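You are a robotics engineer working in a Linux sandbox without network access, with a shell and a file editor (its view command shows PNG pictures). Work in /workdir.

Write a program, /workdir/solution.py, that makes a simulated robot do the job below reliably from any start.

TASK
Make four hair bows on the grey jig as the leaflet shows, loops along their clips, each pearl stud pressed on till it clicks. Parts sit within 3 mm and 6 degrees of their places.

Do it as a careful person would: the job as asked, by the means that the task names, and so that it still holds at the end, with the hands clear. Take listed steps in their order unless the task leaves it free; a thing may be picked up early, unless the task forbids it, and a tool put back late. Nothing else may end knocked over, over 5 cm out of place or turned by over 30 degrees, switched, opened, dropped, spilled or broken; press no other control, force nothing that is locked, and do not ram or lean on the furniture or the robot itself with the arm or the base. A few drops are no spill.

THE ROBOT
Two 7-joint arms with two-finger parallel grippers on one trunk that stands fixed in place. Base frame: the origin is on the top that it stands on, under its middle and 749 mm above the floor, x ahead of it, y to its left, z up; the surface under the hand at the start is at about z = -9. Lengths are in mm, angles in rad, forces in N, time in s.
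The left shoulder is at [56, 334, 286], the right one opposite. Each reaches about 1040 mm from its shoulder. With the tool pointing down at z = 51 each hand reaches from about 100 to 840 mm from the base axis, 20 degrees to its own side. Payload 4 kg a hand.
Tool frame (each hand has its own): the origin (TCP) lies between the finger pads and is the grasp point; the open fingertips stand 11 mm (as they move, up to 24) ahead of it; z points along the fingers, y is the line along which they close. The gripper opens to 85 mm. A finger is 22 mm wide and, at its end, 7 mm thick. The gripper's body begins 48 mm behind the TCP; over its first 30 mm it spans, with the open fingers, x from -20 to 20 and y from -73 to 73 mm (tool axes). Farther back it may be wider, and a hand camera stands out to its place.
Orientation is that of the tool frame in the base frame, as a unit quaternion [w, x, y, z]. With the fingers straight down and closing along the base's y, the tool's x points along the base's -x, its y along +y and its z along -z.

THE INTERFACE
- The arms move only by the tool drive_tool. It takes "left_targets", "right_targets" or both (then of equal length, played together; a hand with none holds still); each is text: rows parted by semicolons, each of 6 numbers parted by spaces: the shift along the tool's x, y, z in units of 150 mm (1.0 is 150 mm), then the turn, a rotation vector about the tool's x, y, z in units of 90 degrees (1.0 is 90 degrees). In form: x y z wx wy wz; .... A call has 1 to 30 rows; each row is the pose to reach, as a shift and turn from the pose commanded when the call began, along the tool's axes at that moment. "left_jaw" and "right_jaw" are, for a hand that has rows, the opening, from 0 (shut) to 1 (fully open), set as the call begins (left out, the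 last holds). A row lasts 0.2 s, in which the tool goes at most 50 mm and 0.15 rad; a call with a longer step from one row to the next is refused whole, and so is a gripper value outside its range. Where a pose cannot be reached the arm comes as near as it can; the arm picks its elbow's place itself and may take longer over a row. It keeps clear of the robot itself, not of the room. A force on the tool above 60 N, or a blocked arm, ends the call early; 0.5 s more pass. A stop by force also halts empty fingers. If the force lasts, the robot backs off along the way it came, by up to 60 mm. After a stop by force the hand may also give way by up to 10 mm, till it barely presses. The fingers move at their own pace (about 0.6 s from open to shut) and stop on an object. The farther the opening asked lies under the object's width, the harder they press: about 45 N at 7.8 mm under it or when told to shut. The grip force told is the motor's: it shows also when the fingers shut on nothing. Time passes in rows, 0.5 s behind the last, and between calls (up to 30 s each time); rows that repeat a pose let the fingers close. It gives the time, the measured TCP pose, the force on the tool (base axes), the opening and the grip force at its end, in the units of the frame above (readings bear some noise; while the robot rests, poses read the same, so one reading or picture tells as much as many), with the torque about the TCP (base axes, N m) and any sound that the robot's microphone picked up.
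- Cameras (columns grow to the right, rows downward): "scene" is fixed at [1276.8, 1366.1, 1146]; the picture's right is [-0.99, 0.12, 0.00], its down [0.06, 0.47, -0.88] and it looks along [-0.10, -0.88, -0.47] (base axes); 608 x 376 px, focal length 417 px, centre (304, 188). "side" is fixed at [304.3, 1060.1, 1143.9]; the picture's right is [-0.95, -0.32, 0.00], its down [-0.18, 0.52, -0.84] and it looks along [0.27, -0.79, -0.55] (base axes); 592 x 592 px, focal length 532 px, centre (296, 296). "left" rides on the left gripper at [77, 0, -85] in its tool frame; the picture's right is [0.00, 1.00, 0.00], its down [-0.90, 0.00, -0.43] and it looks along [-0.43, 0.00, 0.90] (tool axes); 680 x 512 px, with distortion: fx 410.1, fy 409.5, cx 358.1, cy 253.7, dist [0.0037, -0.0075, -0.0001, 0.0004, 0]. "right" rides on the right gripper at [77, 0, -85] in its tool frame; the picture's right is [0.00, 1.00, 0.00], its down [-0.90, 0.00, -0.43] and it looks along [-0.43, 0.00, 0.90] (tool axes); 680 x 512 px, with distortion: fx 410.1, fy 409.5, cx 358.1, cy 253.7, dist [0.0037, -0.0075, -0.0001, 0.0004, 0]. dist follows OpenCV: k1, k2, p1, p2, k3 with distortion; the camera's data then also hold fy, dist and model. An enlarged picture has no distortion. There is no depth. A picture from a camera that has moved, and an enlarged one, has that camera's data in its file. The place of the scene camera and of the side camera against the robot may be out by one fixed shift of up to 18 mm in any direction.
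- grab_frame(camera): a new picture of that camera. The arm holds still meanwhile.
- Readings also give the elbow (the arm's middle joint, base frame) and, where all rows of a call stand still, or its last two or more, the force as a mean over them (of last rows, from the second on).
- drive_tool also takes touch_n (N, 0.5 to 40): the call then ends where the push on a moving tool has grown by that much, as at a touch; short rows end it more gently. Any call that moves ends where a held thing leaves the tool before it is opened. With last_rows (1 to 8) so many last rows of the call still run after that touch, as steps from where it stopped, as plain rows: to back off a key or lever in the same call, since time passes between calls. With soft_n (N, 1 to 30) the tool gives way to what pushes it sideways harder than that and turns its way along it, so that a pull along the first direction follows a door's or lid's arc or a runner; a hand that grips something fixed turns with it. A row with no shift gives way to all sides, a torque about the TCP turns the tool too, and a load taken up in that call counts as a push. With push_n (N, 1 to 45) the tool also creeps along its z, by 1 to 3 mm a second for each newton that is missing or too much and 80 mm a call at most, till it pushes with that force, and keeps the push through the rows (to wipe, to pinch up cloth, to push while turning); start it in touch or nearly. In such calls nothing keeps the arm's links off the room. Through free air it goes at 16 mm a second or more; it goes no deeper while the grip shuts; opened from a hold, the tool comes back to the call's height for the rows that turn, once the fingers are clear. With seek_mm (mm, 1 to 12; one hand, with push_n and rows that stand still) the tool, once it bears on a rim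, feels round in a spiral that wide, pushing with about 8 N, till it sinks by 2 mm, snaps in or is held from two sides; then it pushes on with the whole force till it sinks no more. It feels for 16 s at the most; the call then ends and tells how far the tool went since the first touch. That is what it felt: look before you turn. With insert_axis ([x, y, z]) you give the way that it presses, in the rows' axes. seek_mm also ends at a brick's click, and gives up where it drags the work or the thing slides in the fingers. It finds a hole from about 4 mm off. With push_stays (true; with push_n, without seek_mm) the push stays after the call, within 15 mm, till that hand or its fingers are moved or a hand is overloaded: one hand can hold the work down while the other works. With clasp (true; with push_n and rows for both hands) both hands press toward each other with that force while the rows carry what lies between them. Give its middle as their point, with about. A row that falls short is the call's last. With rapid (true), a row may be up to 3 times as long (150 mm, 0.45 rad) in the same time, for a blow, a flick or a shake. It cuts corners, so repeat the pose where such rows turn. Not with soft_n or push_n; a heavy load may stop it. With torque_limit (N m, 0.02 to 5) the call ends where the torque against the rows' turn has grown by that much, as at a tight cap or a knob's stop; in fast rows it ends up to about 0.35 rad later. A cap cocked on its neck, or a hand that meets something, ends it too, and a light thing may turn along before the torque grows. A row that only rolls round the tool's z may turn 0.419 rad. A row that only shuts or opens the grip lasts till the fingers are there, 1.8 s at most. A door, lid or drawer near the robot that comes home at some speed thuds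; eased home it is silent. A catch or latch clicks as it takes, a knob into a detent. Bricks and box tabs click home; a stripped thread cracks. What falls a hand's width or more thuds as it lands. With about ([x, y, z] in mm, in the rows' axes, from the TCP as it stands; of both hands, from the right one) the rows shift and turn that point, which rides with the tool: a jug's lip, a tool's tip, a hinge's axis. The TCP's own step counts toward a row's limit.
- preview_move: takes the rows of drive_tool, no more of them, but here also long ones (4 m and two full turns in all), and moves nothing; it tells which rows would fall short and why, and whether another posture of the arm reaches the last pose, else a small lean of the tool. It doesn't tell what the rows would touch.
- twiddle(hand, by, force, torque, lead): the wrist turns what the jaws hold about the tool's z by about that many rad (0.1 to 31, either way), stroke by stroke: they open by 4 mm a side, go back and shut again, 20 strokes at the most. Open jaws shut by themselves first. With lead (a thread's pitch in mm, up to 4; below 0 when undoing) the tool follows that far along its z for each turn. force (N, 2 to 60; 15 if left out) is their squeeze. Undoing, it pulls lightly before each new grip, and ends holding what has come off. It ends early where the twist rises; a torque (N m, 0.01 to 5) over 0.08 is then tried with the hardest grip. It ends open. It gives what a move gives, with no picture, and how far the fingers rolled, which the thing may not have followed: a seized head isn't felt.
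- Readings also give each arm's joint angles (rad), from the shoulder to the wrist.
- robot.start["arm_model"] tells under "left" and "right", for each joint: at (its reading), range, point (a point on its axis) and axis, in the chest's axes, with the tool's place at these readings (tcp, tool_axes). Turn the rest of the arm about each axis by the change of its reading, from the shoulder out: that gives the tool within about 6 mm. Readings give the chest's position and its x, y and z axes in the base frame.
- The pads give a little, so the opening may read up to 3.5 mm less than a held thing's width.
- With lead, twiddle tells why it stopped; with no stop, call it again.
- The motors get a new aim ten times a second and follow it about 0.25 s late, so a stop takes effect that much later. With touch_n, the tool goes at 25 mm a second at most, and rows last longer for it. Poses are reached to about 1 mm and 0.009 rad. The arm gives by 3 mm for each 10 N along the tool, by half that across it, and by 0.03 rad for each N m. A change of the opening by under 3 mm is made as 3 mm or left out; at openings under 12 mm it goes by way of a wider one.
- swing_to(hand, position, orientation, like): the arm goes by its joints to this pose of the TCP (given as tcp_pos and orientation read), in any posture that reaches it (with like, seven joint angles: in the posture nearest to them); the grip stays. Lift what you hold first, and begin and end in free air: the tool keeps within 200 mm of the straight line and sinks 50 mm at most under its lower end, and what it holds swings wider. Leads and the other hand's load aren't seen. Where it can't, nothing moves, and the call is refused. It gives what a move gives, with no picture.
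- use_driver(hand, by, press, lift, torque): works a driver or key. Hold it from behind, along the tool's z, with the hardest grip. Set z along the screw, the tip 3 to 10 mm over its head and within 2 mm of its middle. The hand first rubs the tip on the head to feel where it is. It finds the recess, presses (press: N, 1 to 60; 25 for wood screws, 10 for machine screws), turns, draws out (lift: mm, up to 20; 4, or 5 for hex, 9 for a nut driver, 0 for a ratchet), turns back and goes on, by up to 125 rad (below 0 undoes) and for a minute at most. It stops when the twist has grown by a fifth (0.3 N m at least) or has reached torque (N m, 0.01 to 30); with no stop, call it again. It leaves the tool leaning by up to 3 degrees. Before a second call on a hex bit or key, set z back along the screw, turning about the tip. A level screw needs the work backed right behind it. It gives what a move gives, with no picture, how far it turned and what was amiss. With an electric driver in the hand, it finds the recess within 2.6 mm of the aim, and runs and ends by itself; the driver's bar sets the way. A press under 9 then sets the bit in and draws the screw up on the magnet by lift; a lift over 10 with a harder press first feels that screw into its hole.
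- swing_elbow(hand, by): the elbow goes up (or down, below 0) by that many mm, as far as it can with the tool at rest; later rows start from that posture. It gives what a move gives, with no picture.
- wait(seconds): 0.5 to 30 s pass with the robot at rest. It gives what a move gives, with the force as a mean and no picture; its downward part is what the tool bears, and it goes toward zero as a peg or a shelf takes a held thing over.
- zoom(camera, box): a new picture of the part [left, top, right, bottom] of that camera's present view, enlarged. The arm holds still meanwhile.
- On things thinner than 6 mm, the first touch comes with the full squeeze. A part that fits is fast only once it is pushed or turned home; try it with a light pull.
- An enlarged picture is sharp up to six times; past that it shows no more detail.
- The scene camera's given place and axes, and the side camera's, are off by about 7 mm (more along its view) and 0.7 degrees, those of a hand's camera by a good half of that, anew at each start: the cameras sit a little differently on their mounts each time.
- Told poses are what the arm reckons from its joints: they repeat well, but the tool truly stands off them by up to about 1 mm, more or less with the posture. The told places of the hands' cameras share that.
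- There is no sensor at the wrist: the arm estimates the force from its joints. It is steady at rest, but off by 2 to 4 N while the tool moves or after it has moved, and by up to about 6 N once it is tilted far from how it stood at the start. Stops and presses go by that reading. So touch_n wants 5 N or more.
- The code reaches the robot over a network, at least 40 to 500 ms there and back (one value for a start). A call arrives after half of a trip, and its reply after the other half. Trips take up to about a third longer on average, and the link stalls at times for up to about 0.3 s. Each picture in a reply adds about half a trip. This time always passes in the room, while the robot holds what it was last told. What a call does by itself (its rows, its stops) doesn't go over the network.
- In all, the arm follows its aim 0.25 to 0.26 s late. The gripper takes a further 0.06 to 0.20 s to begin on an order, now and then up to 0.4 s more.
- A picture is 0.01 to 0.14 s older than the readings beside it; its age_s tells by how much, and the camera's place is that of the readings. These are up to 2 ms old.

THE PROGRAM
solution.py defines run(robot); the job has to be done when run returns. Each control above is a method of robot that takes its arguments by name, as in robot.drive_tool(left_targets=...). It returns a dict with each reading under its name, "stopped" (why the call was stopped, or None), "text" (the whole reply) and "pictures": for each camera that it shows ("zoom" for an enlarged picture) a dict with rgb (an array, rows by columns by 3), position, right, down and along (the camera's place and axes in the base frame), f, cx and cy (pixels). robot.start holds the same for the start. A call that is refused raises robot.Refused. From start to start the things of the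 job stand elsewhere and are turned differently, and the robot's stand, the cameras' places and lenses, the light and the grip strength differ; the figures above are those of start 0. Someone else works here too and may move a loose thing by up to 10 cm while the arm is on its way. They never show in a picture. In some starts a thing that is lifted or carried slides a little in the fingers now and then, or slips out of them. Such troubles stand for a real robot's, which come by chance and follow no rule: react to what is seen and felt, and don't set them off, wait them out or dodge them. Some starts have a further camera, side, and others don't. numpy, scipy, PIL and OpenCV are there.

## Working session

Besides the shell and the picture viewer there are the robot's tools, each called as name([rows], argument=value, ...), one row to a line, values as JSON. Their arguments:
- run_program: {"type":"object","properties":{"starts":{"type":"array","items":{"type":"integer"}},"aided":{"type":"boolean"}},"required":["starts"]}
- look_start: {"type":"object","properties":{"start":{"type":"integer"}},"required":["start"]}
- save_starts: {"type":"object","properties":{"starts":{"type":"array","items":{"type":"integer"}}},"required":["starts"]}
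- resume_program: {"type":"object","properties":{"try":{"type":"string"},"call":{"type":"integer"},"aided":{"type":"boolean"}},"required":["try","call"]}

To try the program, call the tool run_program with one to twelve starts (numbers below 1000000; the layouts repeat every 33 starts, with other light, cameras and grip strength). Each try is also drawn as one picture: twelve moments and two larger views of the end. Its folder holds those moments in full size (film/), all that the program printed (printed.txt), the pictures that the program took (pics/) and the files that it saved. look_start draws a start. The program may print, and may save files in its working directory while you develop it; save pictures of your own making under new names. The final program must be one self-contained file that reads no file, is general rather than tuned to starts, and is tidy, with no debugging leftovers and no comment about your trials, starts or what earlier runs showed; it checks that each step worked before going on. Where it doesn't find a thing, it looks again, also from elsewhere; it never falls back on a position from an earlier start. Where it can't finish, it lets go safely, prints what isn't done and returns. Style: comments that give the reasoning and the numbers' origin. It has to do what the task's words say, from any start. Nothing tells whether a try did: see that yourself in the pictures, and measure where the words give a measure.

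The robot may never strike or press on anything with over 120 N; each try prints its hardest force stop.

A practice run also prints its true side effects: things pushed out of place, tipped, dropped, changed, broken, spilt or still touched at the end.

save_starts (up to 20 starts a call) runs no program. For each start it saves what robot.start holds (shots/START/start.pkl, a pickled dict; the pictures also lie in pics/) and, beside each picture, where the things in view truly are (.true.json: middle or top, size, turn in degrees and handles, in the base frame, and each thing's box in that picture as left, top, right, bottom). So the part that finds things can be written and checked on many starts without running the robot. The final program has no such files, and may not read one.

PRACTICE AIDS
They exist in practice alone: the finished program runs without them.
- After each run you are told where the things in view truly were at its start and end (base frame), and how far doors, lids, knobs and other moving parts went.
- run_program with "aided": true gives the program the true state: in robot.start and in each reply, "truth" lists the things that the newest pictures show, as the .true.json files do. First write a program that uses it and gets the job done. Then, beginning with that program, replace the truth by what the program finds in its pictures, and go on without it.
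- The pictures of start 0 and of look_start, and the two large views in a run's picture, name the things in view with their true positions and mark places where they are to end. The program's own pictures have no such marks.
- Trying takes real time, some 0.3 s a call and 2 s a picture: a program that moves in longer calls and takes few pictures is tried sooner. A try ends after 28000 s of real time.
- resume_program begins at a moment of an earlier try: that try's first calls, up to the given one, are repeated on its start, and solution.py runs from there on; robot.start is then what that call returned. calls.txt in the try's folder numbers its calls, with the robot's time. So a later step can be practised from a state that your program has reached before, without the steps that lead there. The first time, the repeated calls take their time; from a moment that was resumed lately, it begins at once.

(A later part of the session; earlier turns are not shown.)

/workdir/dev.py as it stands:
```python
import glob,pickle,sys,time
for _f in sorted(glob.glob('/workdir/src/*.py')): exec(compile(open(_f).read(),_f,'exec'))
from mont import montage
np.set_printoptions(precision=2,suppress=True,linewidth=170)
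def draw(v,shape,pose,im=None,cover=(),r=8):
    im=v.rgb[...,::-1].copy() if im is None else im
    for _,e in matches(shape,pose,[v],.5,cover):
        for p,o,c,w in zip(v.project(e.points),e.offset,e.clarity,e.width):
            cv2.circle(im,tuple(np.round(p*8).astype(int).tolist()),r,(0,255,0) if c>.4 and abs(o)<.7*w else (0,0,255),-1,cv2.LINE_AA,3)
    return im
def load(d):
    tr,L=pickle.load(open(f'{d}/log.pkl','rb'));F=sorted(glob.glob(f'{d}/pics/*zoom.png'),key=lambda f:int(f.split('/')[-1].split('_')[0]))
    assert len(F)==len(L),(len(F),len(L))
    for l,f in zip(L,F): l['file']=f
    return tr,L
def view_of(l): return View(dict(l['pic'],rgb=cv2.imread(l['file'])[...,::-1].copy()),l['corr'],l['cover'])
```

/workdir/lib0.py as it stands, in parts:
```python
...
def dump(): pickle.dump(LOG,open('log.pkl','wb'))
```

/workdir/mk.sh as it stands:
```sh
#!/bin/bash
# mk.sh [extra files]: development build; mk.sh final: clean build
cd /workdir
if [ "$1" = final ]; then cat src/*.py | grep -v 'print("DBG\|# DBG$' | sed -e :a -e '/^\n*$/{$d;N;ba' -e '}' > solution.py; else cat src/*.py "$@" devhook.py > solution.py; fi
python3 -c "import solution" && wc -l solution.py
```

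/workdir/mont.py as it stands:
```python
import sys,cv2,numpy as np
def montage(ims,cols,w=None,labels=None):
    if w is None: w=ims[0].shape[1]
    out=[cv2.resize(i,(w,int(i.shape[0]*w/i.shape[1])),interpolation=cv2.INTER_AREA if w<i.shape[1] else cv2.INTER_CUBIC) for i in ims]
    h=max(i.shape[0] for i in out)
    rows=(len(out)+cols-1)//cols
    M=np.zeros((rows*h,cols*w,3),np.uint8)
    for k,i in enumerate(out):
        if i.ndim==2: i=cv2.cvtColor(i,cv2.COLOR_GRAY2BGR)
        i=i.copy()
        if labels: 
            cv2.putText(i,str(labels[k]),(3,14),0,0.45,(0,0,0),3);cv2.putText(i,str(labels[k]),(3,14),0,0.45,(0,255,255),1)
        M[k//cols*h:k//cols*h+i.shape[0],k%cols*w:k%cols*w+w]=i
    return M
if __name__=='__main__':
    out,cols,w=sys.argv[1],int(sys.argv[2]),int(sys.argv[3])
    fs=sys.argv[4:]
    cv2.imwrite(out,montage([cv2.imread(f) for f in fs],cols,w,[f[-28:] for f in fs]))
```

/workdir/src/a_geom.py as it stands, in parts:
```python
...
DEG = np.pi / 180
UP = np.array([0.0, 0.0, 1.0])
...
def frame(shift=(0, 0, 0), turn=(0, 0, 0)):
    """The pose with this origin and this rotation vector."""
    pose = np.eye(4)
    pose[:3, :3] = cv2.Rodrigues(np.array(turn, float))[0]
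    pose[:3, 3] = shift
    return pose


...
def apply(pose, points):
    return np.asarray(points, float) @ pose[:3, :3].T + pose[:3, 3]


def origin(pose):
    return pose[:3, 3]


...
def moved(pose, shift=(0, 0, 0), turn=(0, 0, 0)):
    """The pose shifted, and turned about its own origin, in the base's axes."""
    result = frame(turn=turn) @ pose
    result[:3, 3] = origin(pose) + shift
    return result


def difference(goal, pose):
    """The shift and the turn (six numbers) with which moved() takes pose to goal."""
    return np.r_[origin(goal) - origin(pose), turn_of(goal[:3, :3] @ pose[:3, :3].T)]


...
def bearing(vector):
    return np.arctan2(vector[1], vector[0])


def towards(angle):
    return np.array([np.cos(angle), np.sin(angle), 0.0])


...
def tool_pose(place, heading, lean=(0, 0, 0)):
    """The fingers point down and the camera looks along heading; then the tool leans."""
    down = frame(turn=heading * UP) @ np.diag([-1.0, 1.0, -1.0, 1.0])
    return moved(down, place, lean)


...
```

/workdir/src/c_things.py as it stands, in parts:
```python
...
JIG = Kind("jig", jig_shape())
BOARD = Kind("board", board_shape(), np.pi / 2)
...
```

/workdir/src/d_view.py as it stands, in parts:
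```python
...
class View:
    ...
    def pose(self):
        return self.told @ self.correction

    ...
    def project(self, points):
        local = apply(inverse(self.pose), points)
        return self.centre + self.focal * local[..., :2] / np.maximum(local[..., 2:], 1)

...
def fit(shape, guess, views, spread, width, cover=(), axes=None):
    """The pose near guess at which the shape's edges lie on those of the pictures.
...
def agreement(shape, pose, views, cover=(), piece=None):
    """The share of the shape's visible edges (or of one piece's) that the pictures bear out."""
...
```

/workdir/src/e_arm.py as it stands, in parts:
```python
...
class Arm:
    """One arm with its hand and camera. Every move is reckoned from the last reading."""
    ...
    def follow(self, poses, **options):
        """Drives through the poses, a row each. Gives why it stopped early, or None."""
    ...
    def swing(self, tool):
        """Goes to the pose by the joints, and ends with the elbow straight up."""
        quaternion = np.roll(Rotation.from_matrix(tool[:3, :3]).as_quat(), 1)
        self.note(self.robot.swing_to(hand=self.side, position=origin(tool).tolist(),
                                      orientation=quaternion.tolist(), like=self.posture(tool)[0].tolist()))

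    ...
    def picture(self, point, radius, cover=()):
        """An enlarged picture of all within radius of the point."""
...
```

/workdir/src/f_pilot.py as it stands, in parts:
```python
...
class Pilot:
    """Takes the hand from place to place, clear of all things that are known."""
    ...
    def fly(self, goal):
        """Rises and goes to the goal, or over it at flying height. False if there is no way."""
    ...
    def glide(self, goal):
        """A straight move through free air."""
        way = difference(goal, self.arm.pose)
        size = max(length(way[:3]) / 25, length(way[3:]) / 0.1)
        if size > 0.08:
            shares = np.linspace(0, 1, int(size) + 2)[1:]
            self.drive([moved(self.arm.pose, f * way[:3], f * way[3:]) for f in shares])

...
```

```bash
cd /workdir && cut -c12-130 runs/011_start19/log.txt | sed -n '3,110p'; grep -A60 'corrected' runs/011_start48/log.txt | grep ' c \| t ' | cut -c12-36 | paste - - - - -
```

```text
---- plain steps of 5
p [ 0.   0.5 65.1] [ 0.1  0.  -0.5] [ 682  639   30 1388  -17 1112  136]
p [ 0.2  0.5 60.3] [ 1.  -0.4 -0.3] [ 682  644   30 1395  -17 1098  136]
p [ 0.   0.3 55. ] [ 0.8 -0.2 -0.6] [ 682  651   30 1403  -17 1086  136]
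p [ 0.3  0.2 50.3] [ 2.3  1.1 -0.3] [ 682  656   30 1408  -17 1073  136]
time: 24.7
s: [260.0, 676.8, 365.9]
ation: [0.0, 0.866, 0.501, 0.0]
 [2.3, -0.9, -1.3]
torque: [0.21, 0.49, -0.16]
g: 85.2
force: 0.0
angles: [-1.021, 0.208, 0.038, 1.435, -0.007, 1.501, 0.01]
 [101.1, 406.8, 698.0]
os: [480.3, 0.2, 160.3]
tation: [0.001, 0.924, 0.383, 0.001]
: [2.3, 1.1, -0.3]
_torque: [-0.02, 0.44, -0.04]
ng: 85.2
_force: 0.1
 angles: [0.682, 0.656, 0.03, 1.408, -0.017, 1.073, 0.136]
: [263.2, -172.0, 619.0]
s allow a turn about the tool's z of: [3.84, -3.665]
ion: [0.1, 0.1, 285.8]
 [[1.0, 0.0, 0.0], [0.0, 1.0, 0.0], [0.0, 0.0, 1.0]]
wait [ 0.3  0.2 50.2] [ 2.4  1.1 -0.2] [ 682  656   30 1410  -17 1073  136]
wait [ 0.3  0.2 50.2] [ 2.4  1.  -0.3] [ 682  656   30 1410  -17 1073  136]
---- corrected steps of 4
c [-0.5  0.9 45.8] [ 2.1  0.9 -1.4] [ 682  660   28 1417  -17 1061  136]
c [ 0.  -0.8 42. ] [ 1.3 -0.2 -0.6] [ 681  663   28 1424  -17 1051  138]
c [ 0.2  0.3 38.6] [ 1.2 -0.5 -0.6] [ 681  670   28 1426  -17 1042  136]
c [ 0.4  0.3 34.7] [ 1.7 -0.6 -0.5] [ 681  674   28 1431  -17 1031  136]
c [ 0.  -0.5 30.4] [0.1 0.  1. ] [ 679  679   26 1440  -17 1021  138]
c [ 0.  -0.2 26.2] [ 1.4 -0.4  1.7] [ 679  684   26 1443  -17 1011  138]
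c [-0.7  0.1 22.4] [ 1.8 -0.9  1.3] [ 681  688   26 1450  -17 1000  136]
---- touch steps
t [-0.8 -0.2 16.1] [ 1.2 -0.1 -0.1] [ 681  696   26 1457  -17  986  136]
t [-0.5  0.1 10.4] [ 0.4 -0.1 -0.1] [ 681  705   24 1463  -17  972  136]
t [-0.3  0.1  4.4] [ 0.2  1.2 -1.3] [ 679  712   24 1468  -17  958  136]
(0.3, 0, 0) 1 [[-0.1 -0.1  0.9  0.8  0.9  0.8  2.1  2.   2. ]
 -0.3 -0.2 -0.2 -0.2  0.5  0.4  0.4]
  4.8  4.8  4.8  4.8  4.5  4.6  4.6]]
(0.3, 0, 0) -1 [[ 2.   2.   2.   0.8  0.8  0.8  0.8 -0.1 -0.1]
  0.4  0.7  0.5  0.5  0.5  0.6 -0.3]
  4.6  4.3  4.1  4.1  4.1  4.3  4.4]]
(0, 0.3, 0) 1 [[ 0.   0.   0.   0.  -0.5 -0.5 -0.5 -0.1 -0.3]
  0.8  0.8  1.9  1.8  1.8  2.8  2.8]
  4.4  4.4  4.4  4.3  4.4  4.4  4.1]]
(0, 0.3, 0) -1 [[-0.2 -0.7 -0.7 -0.7 -0.7  0.   0.   0.   0. ]
  1.9  1.8  1.8  0.3  0.5  0.5  0.5]
  4.4  4.4  4.4  4.1  4.3  4.2  4.2]]
---- plain steps of 5
p [-0.2  0.5 64.2] [ 1.6  0.8 -0.3] [ 642  810 -129 1066   96 1271  628]
p [-0.1  0.4 59.3] [-0.4  0.9 -0.8] [ 642  815 -129 1075   98 1257  628]
p [-0.2  0.4 54.3] [ 1.6  0.4 -1. ] [ 642  819 -129 1082   98 1244  628]
p [ 0.   0.4 49.2] [ 1.8  0.7 -0.1] [ 642  824 -127 1091   99 1232  627]
wait [ 0.   0.4 49.3] [ 1.6  0.6 -0.2] [ 642  824 -129 1091   99 1232  627]
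wait [ 0.   0.4 49.3] [ 1.7  0.6 -0.1] [ 642  824 -129 1091   99 1232  627]
---- corrected steps of 4
c [-0.1 -0.1 45.1] [ 2.7  1.6 -0.1] [ 641  826 -127 1100   99 1222  627]
c [ 0.1  0.5 41.2] [0.5 0.8 0.9] [ 642  833 -127 1101   99 1213  627]
c [ 0.  -0.7 36.7] [ 0.4  1.5 -0.4] [ 641  834 -127 1112  101 1201  627]
c [ 0.4  0.7 33.9] [ 1.7 -0.9 -1.6] [ 642  840 -127 1112  101 1196  625]
c [-0.3 -1.  29.1] [ 0.9  0.3 -1.4] [ 641  840 -127 1126  103 1182  625]
c [-0.7  0.8 24.9] [ 1.7  0.  -0.9] [ 642  846 -127 1126  103 1175  621]
c [ 0.6 -0.2 21.6] [0.8 0.4 0.1] [ 641  850 -127 1131  103 1166  625]
---- touch steps
t [ 0.6  0.1 15.3] [ 1.3 -1.1  1. ] [ 641  857 -127 1136  105 1152  623]
t [ 0.5 -0.4  9.4] [ 1.9 -0.3 -0.3] [ 641  864 -127 1145  105 1138  623]
t [0.7 0.  3.1] [ 1.4  1.5 -0.1] [ 641  871 -127 1152  106 1124  621]
(0.3, 0, 0) 1 [[ 0.7  0.7  1.4  1.4  1.4  2.4  2.4  3.5  3.4]
 -0.5 -0.4 -0.4  0.2  0.3  0.2  0.2]
  3.3  3.4  3.4  3.5  3.9  3.8  3.6]]
(0.3, 0, 0) -1 [[ 3.4  2.2  2.4  2.3  2.4  1.4  1.5  1.1  0. ]
  0.1  0.   0.1  0.6  0.6 -0.6  0. ]
  3.7  3.6  3.6  3.6  3.6  3.4  3.6]]
(0, 0.3, 0) 1 [[ 0.1  0.5  0.6  0.6  0.6  0.7 -0.4 -0.3  0. ]
  0.7  0.6  0.6  1.8  2.   2.   3. ]
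  3.5  3.5  3.5  3.3  3.2  3.3  3.3]]
(0, 0.3, 0) -1 [[ 0.  -0.3 -0.3 -0.3  0.4  0.4  0.4  0.4  0.3]
  1.9  1.9  0.8  0.9  0.9  0.9 -0.5]
  3.4  3.4  3.1  3.2  3.1  3.2  3.2]]
---- plain steps of 5
p [ 0.4 -0.4 65. ] [ 1.6  0.3 -0.7] [ 909  639  241 1405 -161 1119 -820]
p [ 0.6 -0.3 59.9] [ 0.6 -0.9  0.7] [ 908  644  241 1412 -161 1107 -819]
p [ 0.6 -0.2 55. ] [ 1.2 -0.8  0.6] [ 908  649  239 1419 -162 1094 -817]
p [ 0.7 -0.2 49.7] [ 1.5 -0.7 -0.5] [ 906  656  237 1426 -164 1082 -817]
wait [ 0.8  0.  49.9] [ 1.5 -0.8 -0.6] [ 908  656  237 1426 -164 1082 -817]
wait [ 0.8  0.  49.9] [ 1.5 -0.7 -0.6] [ 908  656  237 1426 -164 1082 -817]
---- corrected steps of 4
c [-0.6 -0.7 45.8] [0.7 0.4 0. ] [ 908  656  236 1436 -164 1068 -817]
c [ 0.2  0.7 42.4] [ 1.4 -2.7 -1. ] [ 908  665  236 1435 -166 1063 -817]
c [ 0.4  0.3 38. ] [ 1.5 -1.4 -0.9] [ 906  670  234 1442 -168 1052 -813]
c [ 0.2 -0.7 34.3] [ 1.8  0.6 -0.3] [ 904  672  232 1450 -168 1040 -812]
c [-0.5  0.4 30. ] [ 1.9 -0.5 -0.6] [ 906  679  232 1454 -169 1030 -813]
c [-0.3 -0.1 25.2] [ 3.1  0.3 -1. ] [ 904  684  230 1459 -171 1019 -812]
c [ 0.8 -0.4 22.2] [ 3.  -0.5 -0.1] [ 902  689  229 1461 -173 1012 -810]
---- touch steps
t [-0.2  0.1 15.8] [ 3.  -2.2 -0.5] [ 902  696  227 1471 -175  995 -808]
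t [0.  0.  9.7] [ 1.7 -1.5  0.7] [ 902  705  225 1477 -176  981 -806]
t [ 0.5 -0.9  3.7] [ 1.6 -1.   0.7] [ 899  712  223 1485 -178  965 -805]
!! drive_tool right hand out of reach, approached as far as the arm can: row 17 (row 17: joint 4 at its end (1 is at th
---- plain steps of 5
p [-5.4  5.1 66.5] [ 1.4 -0.1 -1.9] [ 201 1250  190   98 -180 1792 -183]
p [-5.3  4.9 60.9] [ 1.5  0.6 -1.6] [ 204 1234  188  154 -178 1754 -176]
p [-5.4  4.9 56.2] [ 2.6 -0.6 -0.7] [ 208 1223  188  194 -176 1724 -173]
p [-5.6  4.9 51.1] [ 1.5 -0.5 -0.7] [ 211 1215  188  229 -175 1698 -169]
wait [-5.4  4.7 50.6] [ 1.1 -0.1 -0.7] [ 211 1215  188  232 -175 1696 -169]
c [ 0.1  0.  47. ] [-0.7 	c [ 0.   0.3 42.6] [-1.9 	c [ 0.3 -0.6 38.2] [-0.9 	c [-0.8  0.2 34.5] [ 0.5 	c [ 0.5 -0.  30.2] [-0.7 
c [-0.6  0.1 26.2] [ 0.2 	c [ 0.6  0.4 22.7] [-0.1 	t [ 0.6 -0.1 16.7] [-0.3 	t [ 0.6 -0.2 10.6] [-0.2 	t [ 0.6 -0.3  5. ] [0.1 0
c [-0.1 -0.7 45.8] [-1.6 	c [ 0.1 -0.1 41.7] [-1.8 	c [ 0.1  0.2 37.7] [-1.5 	c [ 0.4  0.2 34.4] [-1.2 	c [-0.1  0.4 30.2] [-1.2 
c [-0.5 -0.8 26. ] [-0.9 	c [-0.4  0.9 21.9] [-1.3 	t [-0.1  0.9 16.2] [-1.4 	t [ 0.   0.5 10.2] [-1.4 	t [-0.1  0.5  4. ] [-1.5 
c [-0.7 -0.6 45.4] [-0.1 	c [ 0.   0.1 41.6] [ 0.7 	c [ 0.3  0.6 37.4] [ 0.3 	c [ 0.4 -0.7 34.1] [-0.1 	c [-0.8  0.8 29.9] [ 0.4 
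c [ 0.4 -0.9 26.1] [0.4 0	c [-0.3  0.6 22.1] [0.6 0	t [-0.3  0.6 16. ] [ 0.5 	t [-0.2  0.7  9.7] [0.1 0	t [-0.1  0.3  3.8] [-0.5 
c [ 0.   0.1 44.3] [-0.9 	c [-0.2  0.2 40.3] [-0.6 	c [ 0.  -0.2 36.6] [-0.4 	c [ 0.1 -0.2 32.5] [-0.3 	c [ 0.3  0.8 28.7] [-0.6 
c [ 0.4 -0.8 24.5] [-0.6 	c [-0.8  0.5 20.9] [-1.1 	t [-0.8  0.3 13.5] [-0.8 	t [-0.7  0.4  8.2] [-0.7 	t [-0.3 -0.1  2.3] [-0.5 
```

```bash
cd /workdir && cat > x1.py <<'E'
def run(robot):
    left, arm = Arm(robot, "left"), Arm(robot, "right")
    left.swing(tool_pose(left.shoulder + 400 * towards(60 * DEG) + 80 * UP, -120 * DEG))
    pilot = Pilot(arm)
    pilot.glide(moved(arm.pose, UP * (400 - arm.pose[2, 3])))
    arm.swing(tool_pose(origin(arm.pose), bearing(arm.shoulder - origin(arm.pose))))
    goal=tool_pose((450,100,130),-135*DEG)
    pilot.fly(goal)
    P=np.array([419,72,10.]);cmd=np.zeros(3);out=[]
    for st,n in (((.3,0,0),10),((-.3,0,0),10),((0,.3,0),10),((0,0,-3),10)):
        for i in range(n):
            arm.follow([moved(arm.pose,st)]*2);cmd=cmd+st;p=arm.pose
            arm.picture(P,90);out.append((cmd,p))
    pickle.dump(out,open('cmd.pkl','wb'))
E
./mk.sh x1.py
```

```text
1431 solution.py
```

run_program(starts=[19], aided=true)

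```text
start 19: the program ran to its end; ended at 76 s after 85 calls; force stops 0; side effects: none; picture: runs/012_start19/film.png
truly, at the start (base frame, mm): bow jig middle [419.0, 72.0, 4.0], turned -144.0 degrees; bow clip middle [466.0, -297.0, 1.0], turned -62.0 degrees; large ribbon loop middle [567.0, -106.0, 7.0], turned 130.0 degrees; small ribbon loop middle [261.0, 178.0, 7.0], turned 136.0 degrees; bow clip middle [606.0, -231.0, 22.0], turned 134.0 degrees; large ribbon loop middle [609.0, -66.0, 7.0], turned 132.0 degrees; small ribbon loop middle [217.0, 140.0, 7.0], turned 133.0 degrees; bow clip middle [661.0, -198.0, 22.0], turned 48.0 degrees; large ribbon loop middle [483.0, -186.0, 7.0], turned 134.0 degrees; small ribbon loop middle [362.0, 242.0, 7.0], turned -45.0 degrees; bow clip middle [690.0, -151.0, 22.0], turned 130.0 degrees; large ribbon loop middle [525.0, -146.0, 7.0], turned 136.0 degrees; small ribbon loop middle [305.0, 216.0, 7.0], turned 127.0 degrees; pearl stud middle [146.0, 191.0, 9.0], turned 23.0 degrees; pearl stud middle [138.0, 235.0, 9.0], turned -151.0 degrees; pearl stud middle [243.0, 267.0, 9.0], turned -103.0 degrees
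truly, at the end (base frame, mm): bow jig middle [419.0, 72.0, 4.0], turned -144.0 degrees; bow clip middle [466.0, -297.0, 1.0], turned -62.0 degrees; large ribbon loop middle [567.0, -106.0, 7.0], turned 130.0 degrees; small ribbon loop middle [261.0, 178.0, 7.0], turned 136.0 degrees; bow clip middle [606.0, -231.0, 22.0], turned 134.0 degrees; large ribbon loop middle [609.0, -66.0, 7.0], turned 132.0 degrees; small ribbon loop middle [217.0, 140.0, 7.0], turned 133.0 degrees; bow clip middle [661.0, -198.0, 22.0], turned 48.0 degrees; large ribbon loop middle [483.0, -186.0, 7.0], turned 134.0 degrees; small ribbon loop middle [362.0, 242.0, 7.0], turned -45.0 degrees; bow clip middle [690.0, -151.0, 22.0], turned 130.0 degrees; large ribbon loop middle [525.0, -146.0, 7.0], turned 136.0 degrees; small ribbon loop middle [305.0, 216.0, 7.0], turned 127.0 degrees; pearl stud middle [146.0, 191.0, 9.0], turned 23.0 degrees; pearl stud middle [138.0, 235.0, 9.0], turned -151.0 degrees; pearl stud middle [243.0, 267.0, 9.0], turned -103.0 degrees
```

```bash
cd /workdir && python3 - <<'E'
from dev import *
tr,L=load('runs/012_start19');C=pickle.load(open('runs/012_start19/cmd.pkl','rb'))
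corr=load('runs/010_start19')[1][0]['corr']
g=frame((419.3,73,9.7),-144*DEG*UP)
for l,(c,p) in zip(L,C):
    l['corr']=corr;v=view_of(l)
    J=fit(JIG.shape,g,[v],(9,9,9,.1,.1,.1),4)
    print(c,origin(l['tool'])-(450,100,130)-c,'jig',origin(J)-origin(g),difference(J,g)[3:]*1000,round(agreement(JIG.shape,J,[v]),2))
np.set_printoptions(precision=6);print(L[3]['pic'])
E
```

```text
[0.3 0.  0. ] [-0.29 -0.62  0.77] jig [-0.12 -0.42  0.05] [ 5.96 -2.79  9.23] 0.83
[0.6 0.  0. ] [ 0.38 -0.71  0.38] jig [-0.08 -0.17 -0.14] [ 5.96 -2.73  8.89] 0.83
[0.9 0.  0. ] [ 0.1  -0.71  0.47] jig [-0.05 -0.18 -0.16] [ 6.01 -2.74  8.94] 0.82
[1.2 0.  0. ] [-0.21 -0.71  0.47] jig [-0.05 -0.17 -0.14] [ 6.12 -2.6   8.95] 0.83
[1.5 0.  0. ] [-0.5  -0.61  0.48] jig [-0.04 -0.09 -0.14] [ 5.96 -2.77  8.98] 0.82
[1.8 0.  0. ] [ 0.28 -0.02  0.69] jig [-0.14 -0.17  0.22] [ 5.83 -2.81  8.76] 0.82
[2.1 0.  0. ] [-0.   -0.01  0.87] jig [-0.14 -0.19  0.28] [ 5.85 -2.91  8.82] 0.83
[2.4 0.  0. ] [-0.3  -0.02  0.87] jig [-0.19 -0.17  0.29] [ 5.81 -2.95  8.75] 0.83
[2.7 0.  0. ] [ 0.59 -0.54  0.79] jig [ 0.02 -0.46  0.3 ] [ 5.64 -2.63  9.05] 0.83
[3. 0. 0.] [ 0.3  -0.54  0.88] jig [ 0.04 -0.47  0.29] [ 5.78 -2.65  9.13] 0.83
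[2.7 0.  0. ] [ 0.6  -0.44  0.78] jig [ 0.05 -0.39  0.21] [ 5.7  -2.75  9.11] 0.82
[2.4 0.  0. ] [-0.26 -0.21  0.65] jig [-0.08 -0.37  0.03] [ 6.19 -2.88  9.21] 0.83
[2.1 0.  0. ] [ 0.02 -0.22  0.56] jig [-0.13 -0.35  0.02] [ 6.14 -2.86  9.26] 0.82
[1.8 0.  0. ] [ 0.32 -0.21  0.56] jig [-0.15 -0.33  0.01] [ 6.17 -2.96  9.23] 0.82
[1.5 0.  0. ] [ 0.63 -0.21  0.55] jig [-0.12 -0.36 -0.01] [ 6.1  -2.94  9.24] 0.82
[1.2 0.  0. ] [-0.08  0.39  0.66] jig [-0.18 -0.05  0.04] [ 6.01 -2.85  9.04] 0.83
[0.9 0.  0. ] [0.2  0.39 0.57] jig [-0.2  -0.03  0.06] [ 5.97 -2.87  9.04] 0.83
[0.6 0.  0. ] [ 0.21 -0.11  0.36] jig [-0.15 -0.02  0.07] [ 6.08 -2.82  9.02] 0.83
[0.3 0.  0. ] [ 0.51 -0.11  0.27] jig [-0.17  0.01  0.  ] [ 6.21 -2.81  9.04] 0.83
[-0.  0.  0.] [-0.31 -0.01  0.38] jig [-0.26 -0.2   0.13] [ 6.07 -2.61  8.74] 0.83
[-0.   0.3  0. ] [-0.33 -0.4   0.38] jig [-0.34 -0.24  0.19] [ 6.07 -2.61  8.74] 0.82
[-0.   0.6  0. ] [-0.33 -0.7   0.38] jig [-0.34 -0.24  0.16] [ 6.05 -2.55  8.75] 0.82
[-0.   0.9  0. ] [-0.05 -0.53  0.31] jig [-0.32 -0.26  0.12] [ 5.99 -2.68  8.77] 0.83
[-0.   1.2  0. ] [-0.03 -0.8   0.58] jig [-0.33 -0.27  0.15] [ 6.   -2.65  8.76] 0.83
[-0.   1.5  0. ] [-0.03 -1.1   0.58] jig [-0.33 -0.27  0.16] [ 6.02 -2.56  8.77] 0.83
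[-0.   1.8  0. ] [ 0.39 -0.4   0.27] jig [-0.1  -0.2  -0.03] [ 6.24 -2.84  8.92] 0.83
[-0.   2.1  0. ] [ 0.4  -0.69  0.46] jig [-0.12 -0.22  0.03] [ 6.19 -2.86  8.97] 0.82
[-0.   2.4  0. ] [ 0.4  -0.99  0.46] jig [-0.11 -0.22  0.05] [ 6.16 -2.88  8.94] 0.83
[-0.   2.7  0. ] [ 0.76 -0.5   0.29] jig [-0.03 -0.44  0.01] [ 6.07 -2.44  8.79] 0.83
[-0.  3.  0.] [ 0.77 -0.79  0.48] jig [-0.03 -0.43  0.09] [ 5.96 -2.52  8.8 ] 0.83
[-0.  3. -3.] [ 0.47 -0.48  0.47] jig [-0.11 -0.19  0.08] [ 6.3  -2.77  8.76] 0.83
[-0.  3. -6.] [ 0.89 -0.24  0.39] jig [ 0.17 -0.25  0.19] [ 6.05 -2.79  9.25] 0.83
[-0.  3. -9.] [ 0.41 -0.63  0.58] jig [-0.01 -0.37 -0.05] [ 5.97 -2.89  9.05] 0.83
[ -0.   3. -12.] [ 0.28 -0.72  0.59] jig [-0.16 -0.45  0.22] [ 6.09 -2.55  9.08] 0.83
[ -0.   3. -15.] [ 0.18 -0.73  0.4 ] jig [-0.2  -0.43  0.08] [ 5.86 -2.4   9.03] 0.83
[ -0.   3. -18.] [ 0.22 -0.6   0.45] jig [-0.11 -0.33  0.05] [ 6.22 -2.82  8.99] 0.83
[ -0.   3. -21.] [ 0.29 -0.4   0.47] jig [-0.06 -0.18  0.04] [ 6.21 -2.56  8.94] 0.83
[ -0.   3. -24.] [ 0.27 -0.58  0.57] jig [-0.12 -0.4   0.08] [ 6.62 -2.35  9.12] 0.83
[ -0.   3. -27.] [ 0.47 -0.41  0.39] jig [-0.11 -0.46  0.12] [ 6.03 -2.5   8.85] 0.83
[ -0.   3. -30.] [ 0.47 -1.01  0.19] jig [-0.02 -0.33  0.09] [ 6.1  -2.42  9.04] 0.83
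{'position': array([505.2, 153.2, 215.5]), 'right': array([ 0.7073, -0.707 ,  0.0044]), 'down': array([-0.64  , -0.6376,  0.4287]), 'along': array([-0.3003, -0.306 , -0.9034]), 'f': 673.5, 'cx': 353.5, 'cy': 201.7, 'age_s': 0.053}
```

```bash
cd /workdir && for s in 0 12 19 48; do grep ' conf clip\| gone' runs/010_start$s/log.txt | cut -c8-80; done; grep -h ' conf [ls]' runs/010_start*/log.txt | sed 's/.*conf \([a-z]*\).*\] \[/\1 [/' | paste - - - - -; for s in 0 12 19 48; do python3 - <<E
from dev import *
import collections
tr,L=load('runs/010_start$s');print(collections.Counter(l['tag'] for l in L))
E
done; grep -h 'spot board' runs/010_start*/log.txt | cut -c1-60 | grep -v '\[\] \[\]' | paste - - -
```

```text
#60 conf clip [-113.  -25.   17.] [4.84 0.16 0.24]
#61 conf clip [-112.   34.   16.] [3.55 0.17 0.22]
#62 conf clip [-102.  -25.   18.] [5.9  0.15 0.18]
#63 conf clip [-94.  32.  16.] [4.02 0.18 0.15]
#64 conf clip [-84. -25.  18.] [5.56 0.18 0.31]
#65 conf clip [-33. -37.  15.] [2.45 0.25 0.28]
#66 conf clip [ -9. -45.  19.] [6.7  0.29 0.21]
#77 conf clip [ 753. -312.   20.] [7.6  0.75 0.56]
#78 conf clip [ 552. -389.   13.] [0.27 0.76 0.61]
#79 conf clip [ 718. -278.   22.] [9.29 0.8  0.69]
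#84 conf clip [ 778. -252.   16.] [4.14 0.82 0.73]
#18 conf clip [ 710. -212.   21.] [8.6  0.69 0.58]
#46 conf clip [ 659. -394.   20.] [7.98 0.72 0.57]
#53 conf clip [ 755. -348.   21.] [8.17 0.78 0.74]
#64 conf clip [ 534. -486.   12.] [-0.49  0.71  0.52]
#107 conf clip [ 754. -347.   21.] [8.83 0.79 0.54]
#44 conf clip [ 467. -296.   -1.] [4.9  0.74 0.82]
#55 conf clip [ 663. -197.   18.] [3.25 0.84 0.84]
#56 conf clip [ 693. -151.   17.] [2.19 0.74 0.69]
#57 conf clip [ 608. -232.   15.] [0.76 0.67 0.58]
#58 conf clip [ 666. -200.    4.] [10.72  0.3   0.57]
#51 conf clip [ 786. -117.   21.] [6.28 0.78 0.58]
#52 conf clip [ 790. -184.   22.] [7.7  0.6  0.63]
#53 conf clip [ 763. -236.   20.] [5.73 0.71 0.57]
#63 conf clip [ 613. -446.   16.] [1.74 0.78 0.62]
large [11.14  0.77  0.68]	large [9.85 0.83 0.72]	small [5.94 0.68 0.68]	small [7.18 0.73 0.7 ]	stud [7.9  0.7  0.76]
stud [-0.43  0.79  0.82]	small [8.2  0.85 0.79]	small [8.18 0.87 0.83]	stud [9.46 0.82 0.84]	stud [8.81 0.82 0.83]
stud [12.64  0.38  0.36]	small [6.94 0.64 0.78]	stud [12.98  0.24  0.36]	large [10.64  0.85  0.75]	large [10.92  0.82  0.73]
large [7.44 0.77 0.75]	large [7.72 0.75 0.63]	large [7.43 0.72 0.64]	small [8.46 0.76 0.73]	small [5.62 0.58 0.66]
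small [-1.36  0.79  0.7 ]	stud [7.93 0.7  0.76]	stud [7.49 0.66 0.75]	small [5.88 0.86 0.76]	stud [7.39 0.83 0.84]
stud [0.25 0.82 0.8 ]	large [7.87 0.79 0.67]	large [-1.55  0.85  0.67]	small [6.58 0.88 0.78]	small [6.97 0.9  0.86]
small [6.29 0.89 0.82]	small [7.34 0.91 0.87]	stud [7.66 0.91 0.92]	stud [8.48 0.89 0.89]	stud [7.48 0.9  0.91]
stud [8.41 0.89 0.91]	large [7.43 0.88 0.8 ]	large [7.53 0.85 0.77]	large [6.5  0.89 0.8 ]	large [6.65 0.9  0.8 ]
small [7.97 0.84 0.79]	stud [0.97 0.88 0.89]	large [8.89 0.8  0.63]	large [8.99 0.83 0.71]	stud [5.31 0.01 0.06]
small [9.33 0.8  0.78]	stud [10.48  0.88  0.88]	small [6.86 0.83 0.75]	small [7.71 0.83 0.76]	stud [8.63 0.92 0.93]
stud [0.28 0.81 0.8 ]	large [9.2  0.86 0.72]	large [1.77 0.79 0.65]		
Counter({'spot_parts': 32, 'confirm': 27, 'measure': 18, 'side_views': 10, 'overlook': 9, 'scan': 8, 'calibrate': 6, 'pick': 5, 'check_load': 5, 'work': 2, 'find_jig': 1, 'find_leaflet': 1, 'read_leaflet': 1})
Counter({'spot_parts': 20, 'measure': 20, 'confirm': 17, 'side_views': 16, 'overlook': 12, 'scan': 12, 'check_load': 8, 'calibrate': 6, 'pick': 6, 'work': 4, 'find_jig': 1, 'find_leaflet': 1, 'read_leaflet': 1})
Counter({'measure': 24, 'spot_parts': 19, 'confirm': 17, 'side_views': 8, 'overlook': 7, 'scan': 7, 'calibrate': 6, 'pick': 6, 'check_load': 4, 'work': 2, 'find_jig': 1, 'find_leaflet': 1, 'read_leaflet': 1})
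Counter({'spot_parts': 18, 'measure': 18, 'confirm': 17, 'overlook': 10, 'scan': 10, 'side_views': 10, 'calibrate': 6, 'pick': 5, 'check_load': 5, 'work': 2, 'find_jig': 1, 'find_leaflet': 1, 'read_leaflet': 1})
  67.2 #18 spot board [0.32] [array([322., 222.,  -9.])]	  76.9 #28 spot board [0.53] [array([256., 155.,  -9.])]	 118.2 #68 spot board [0.57] [array([ 698., -212.,   -9.])]
  72.8 #20 spot board [0.25] [array([329., 192.,  -9.])]	  84.9 #32 spot board [0.46] [array([266., 141., -10.])]	  96.9 #40 spot board [0.47] [array([ 649., -311.,   -9.])]
 107.9 #48 spot board [0.57] [array([ 651., -311.,   -9.])]	  54.0 #10 spot board [0.81] [array([253., 233.,  -6.])]	 110.2 #46 spot board [0.55] [array([ 578., -155.,   -9.])]
 107.6 #30 spot board [0.49] [array([288., 168.,  -7.])]	 141.1 #45 spot board [0.43] [array([ 709., -171.,   -6.])]	 157.1 #55 spot board [0.5] [array([ 714., -174.,   -6.])]
```

```bash
cd /workdir && python3 - <<'E'
from dev import *
ims=[]
for s,n in ((48,30),(48,55),(12,32),(19,10)):
    tr,L=load(f'runs/010_start{s}');v=view_of(L[n]);f=max([f for f in L[n]['fits'] if f[0]=='BOARD'],key=lambda f:f[2])
    p=v.project(apply(f[1],BOARD.shape.corners));a=np.maximum(p.min(0)-15,0).astype(int);b=(p.max(0)+15).astype(int)
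    for im in (draw(v,BOARD.shape,f[1],r=3),v.rgb[...,::-1]): ims.append(cv2.resize(im[a[1]:b[1],a[0]:b[0]],(400,400),interpolation=cv2.INTER_CUBIC))
cv2.imwrite('tmp/m.png',montage(ims,4,400,None))
E
```

```text
(no output)
```

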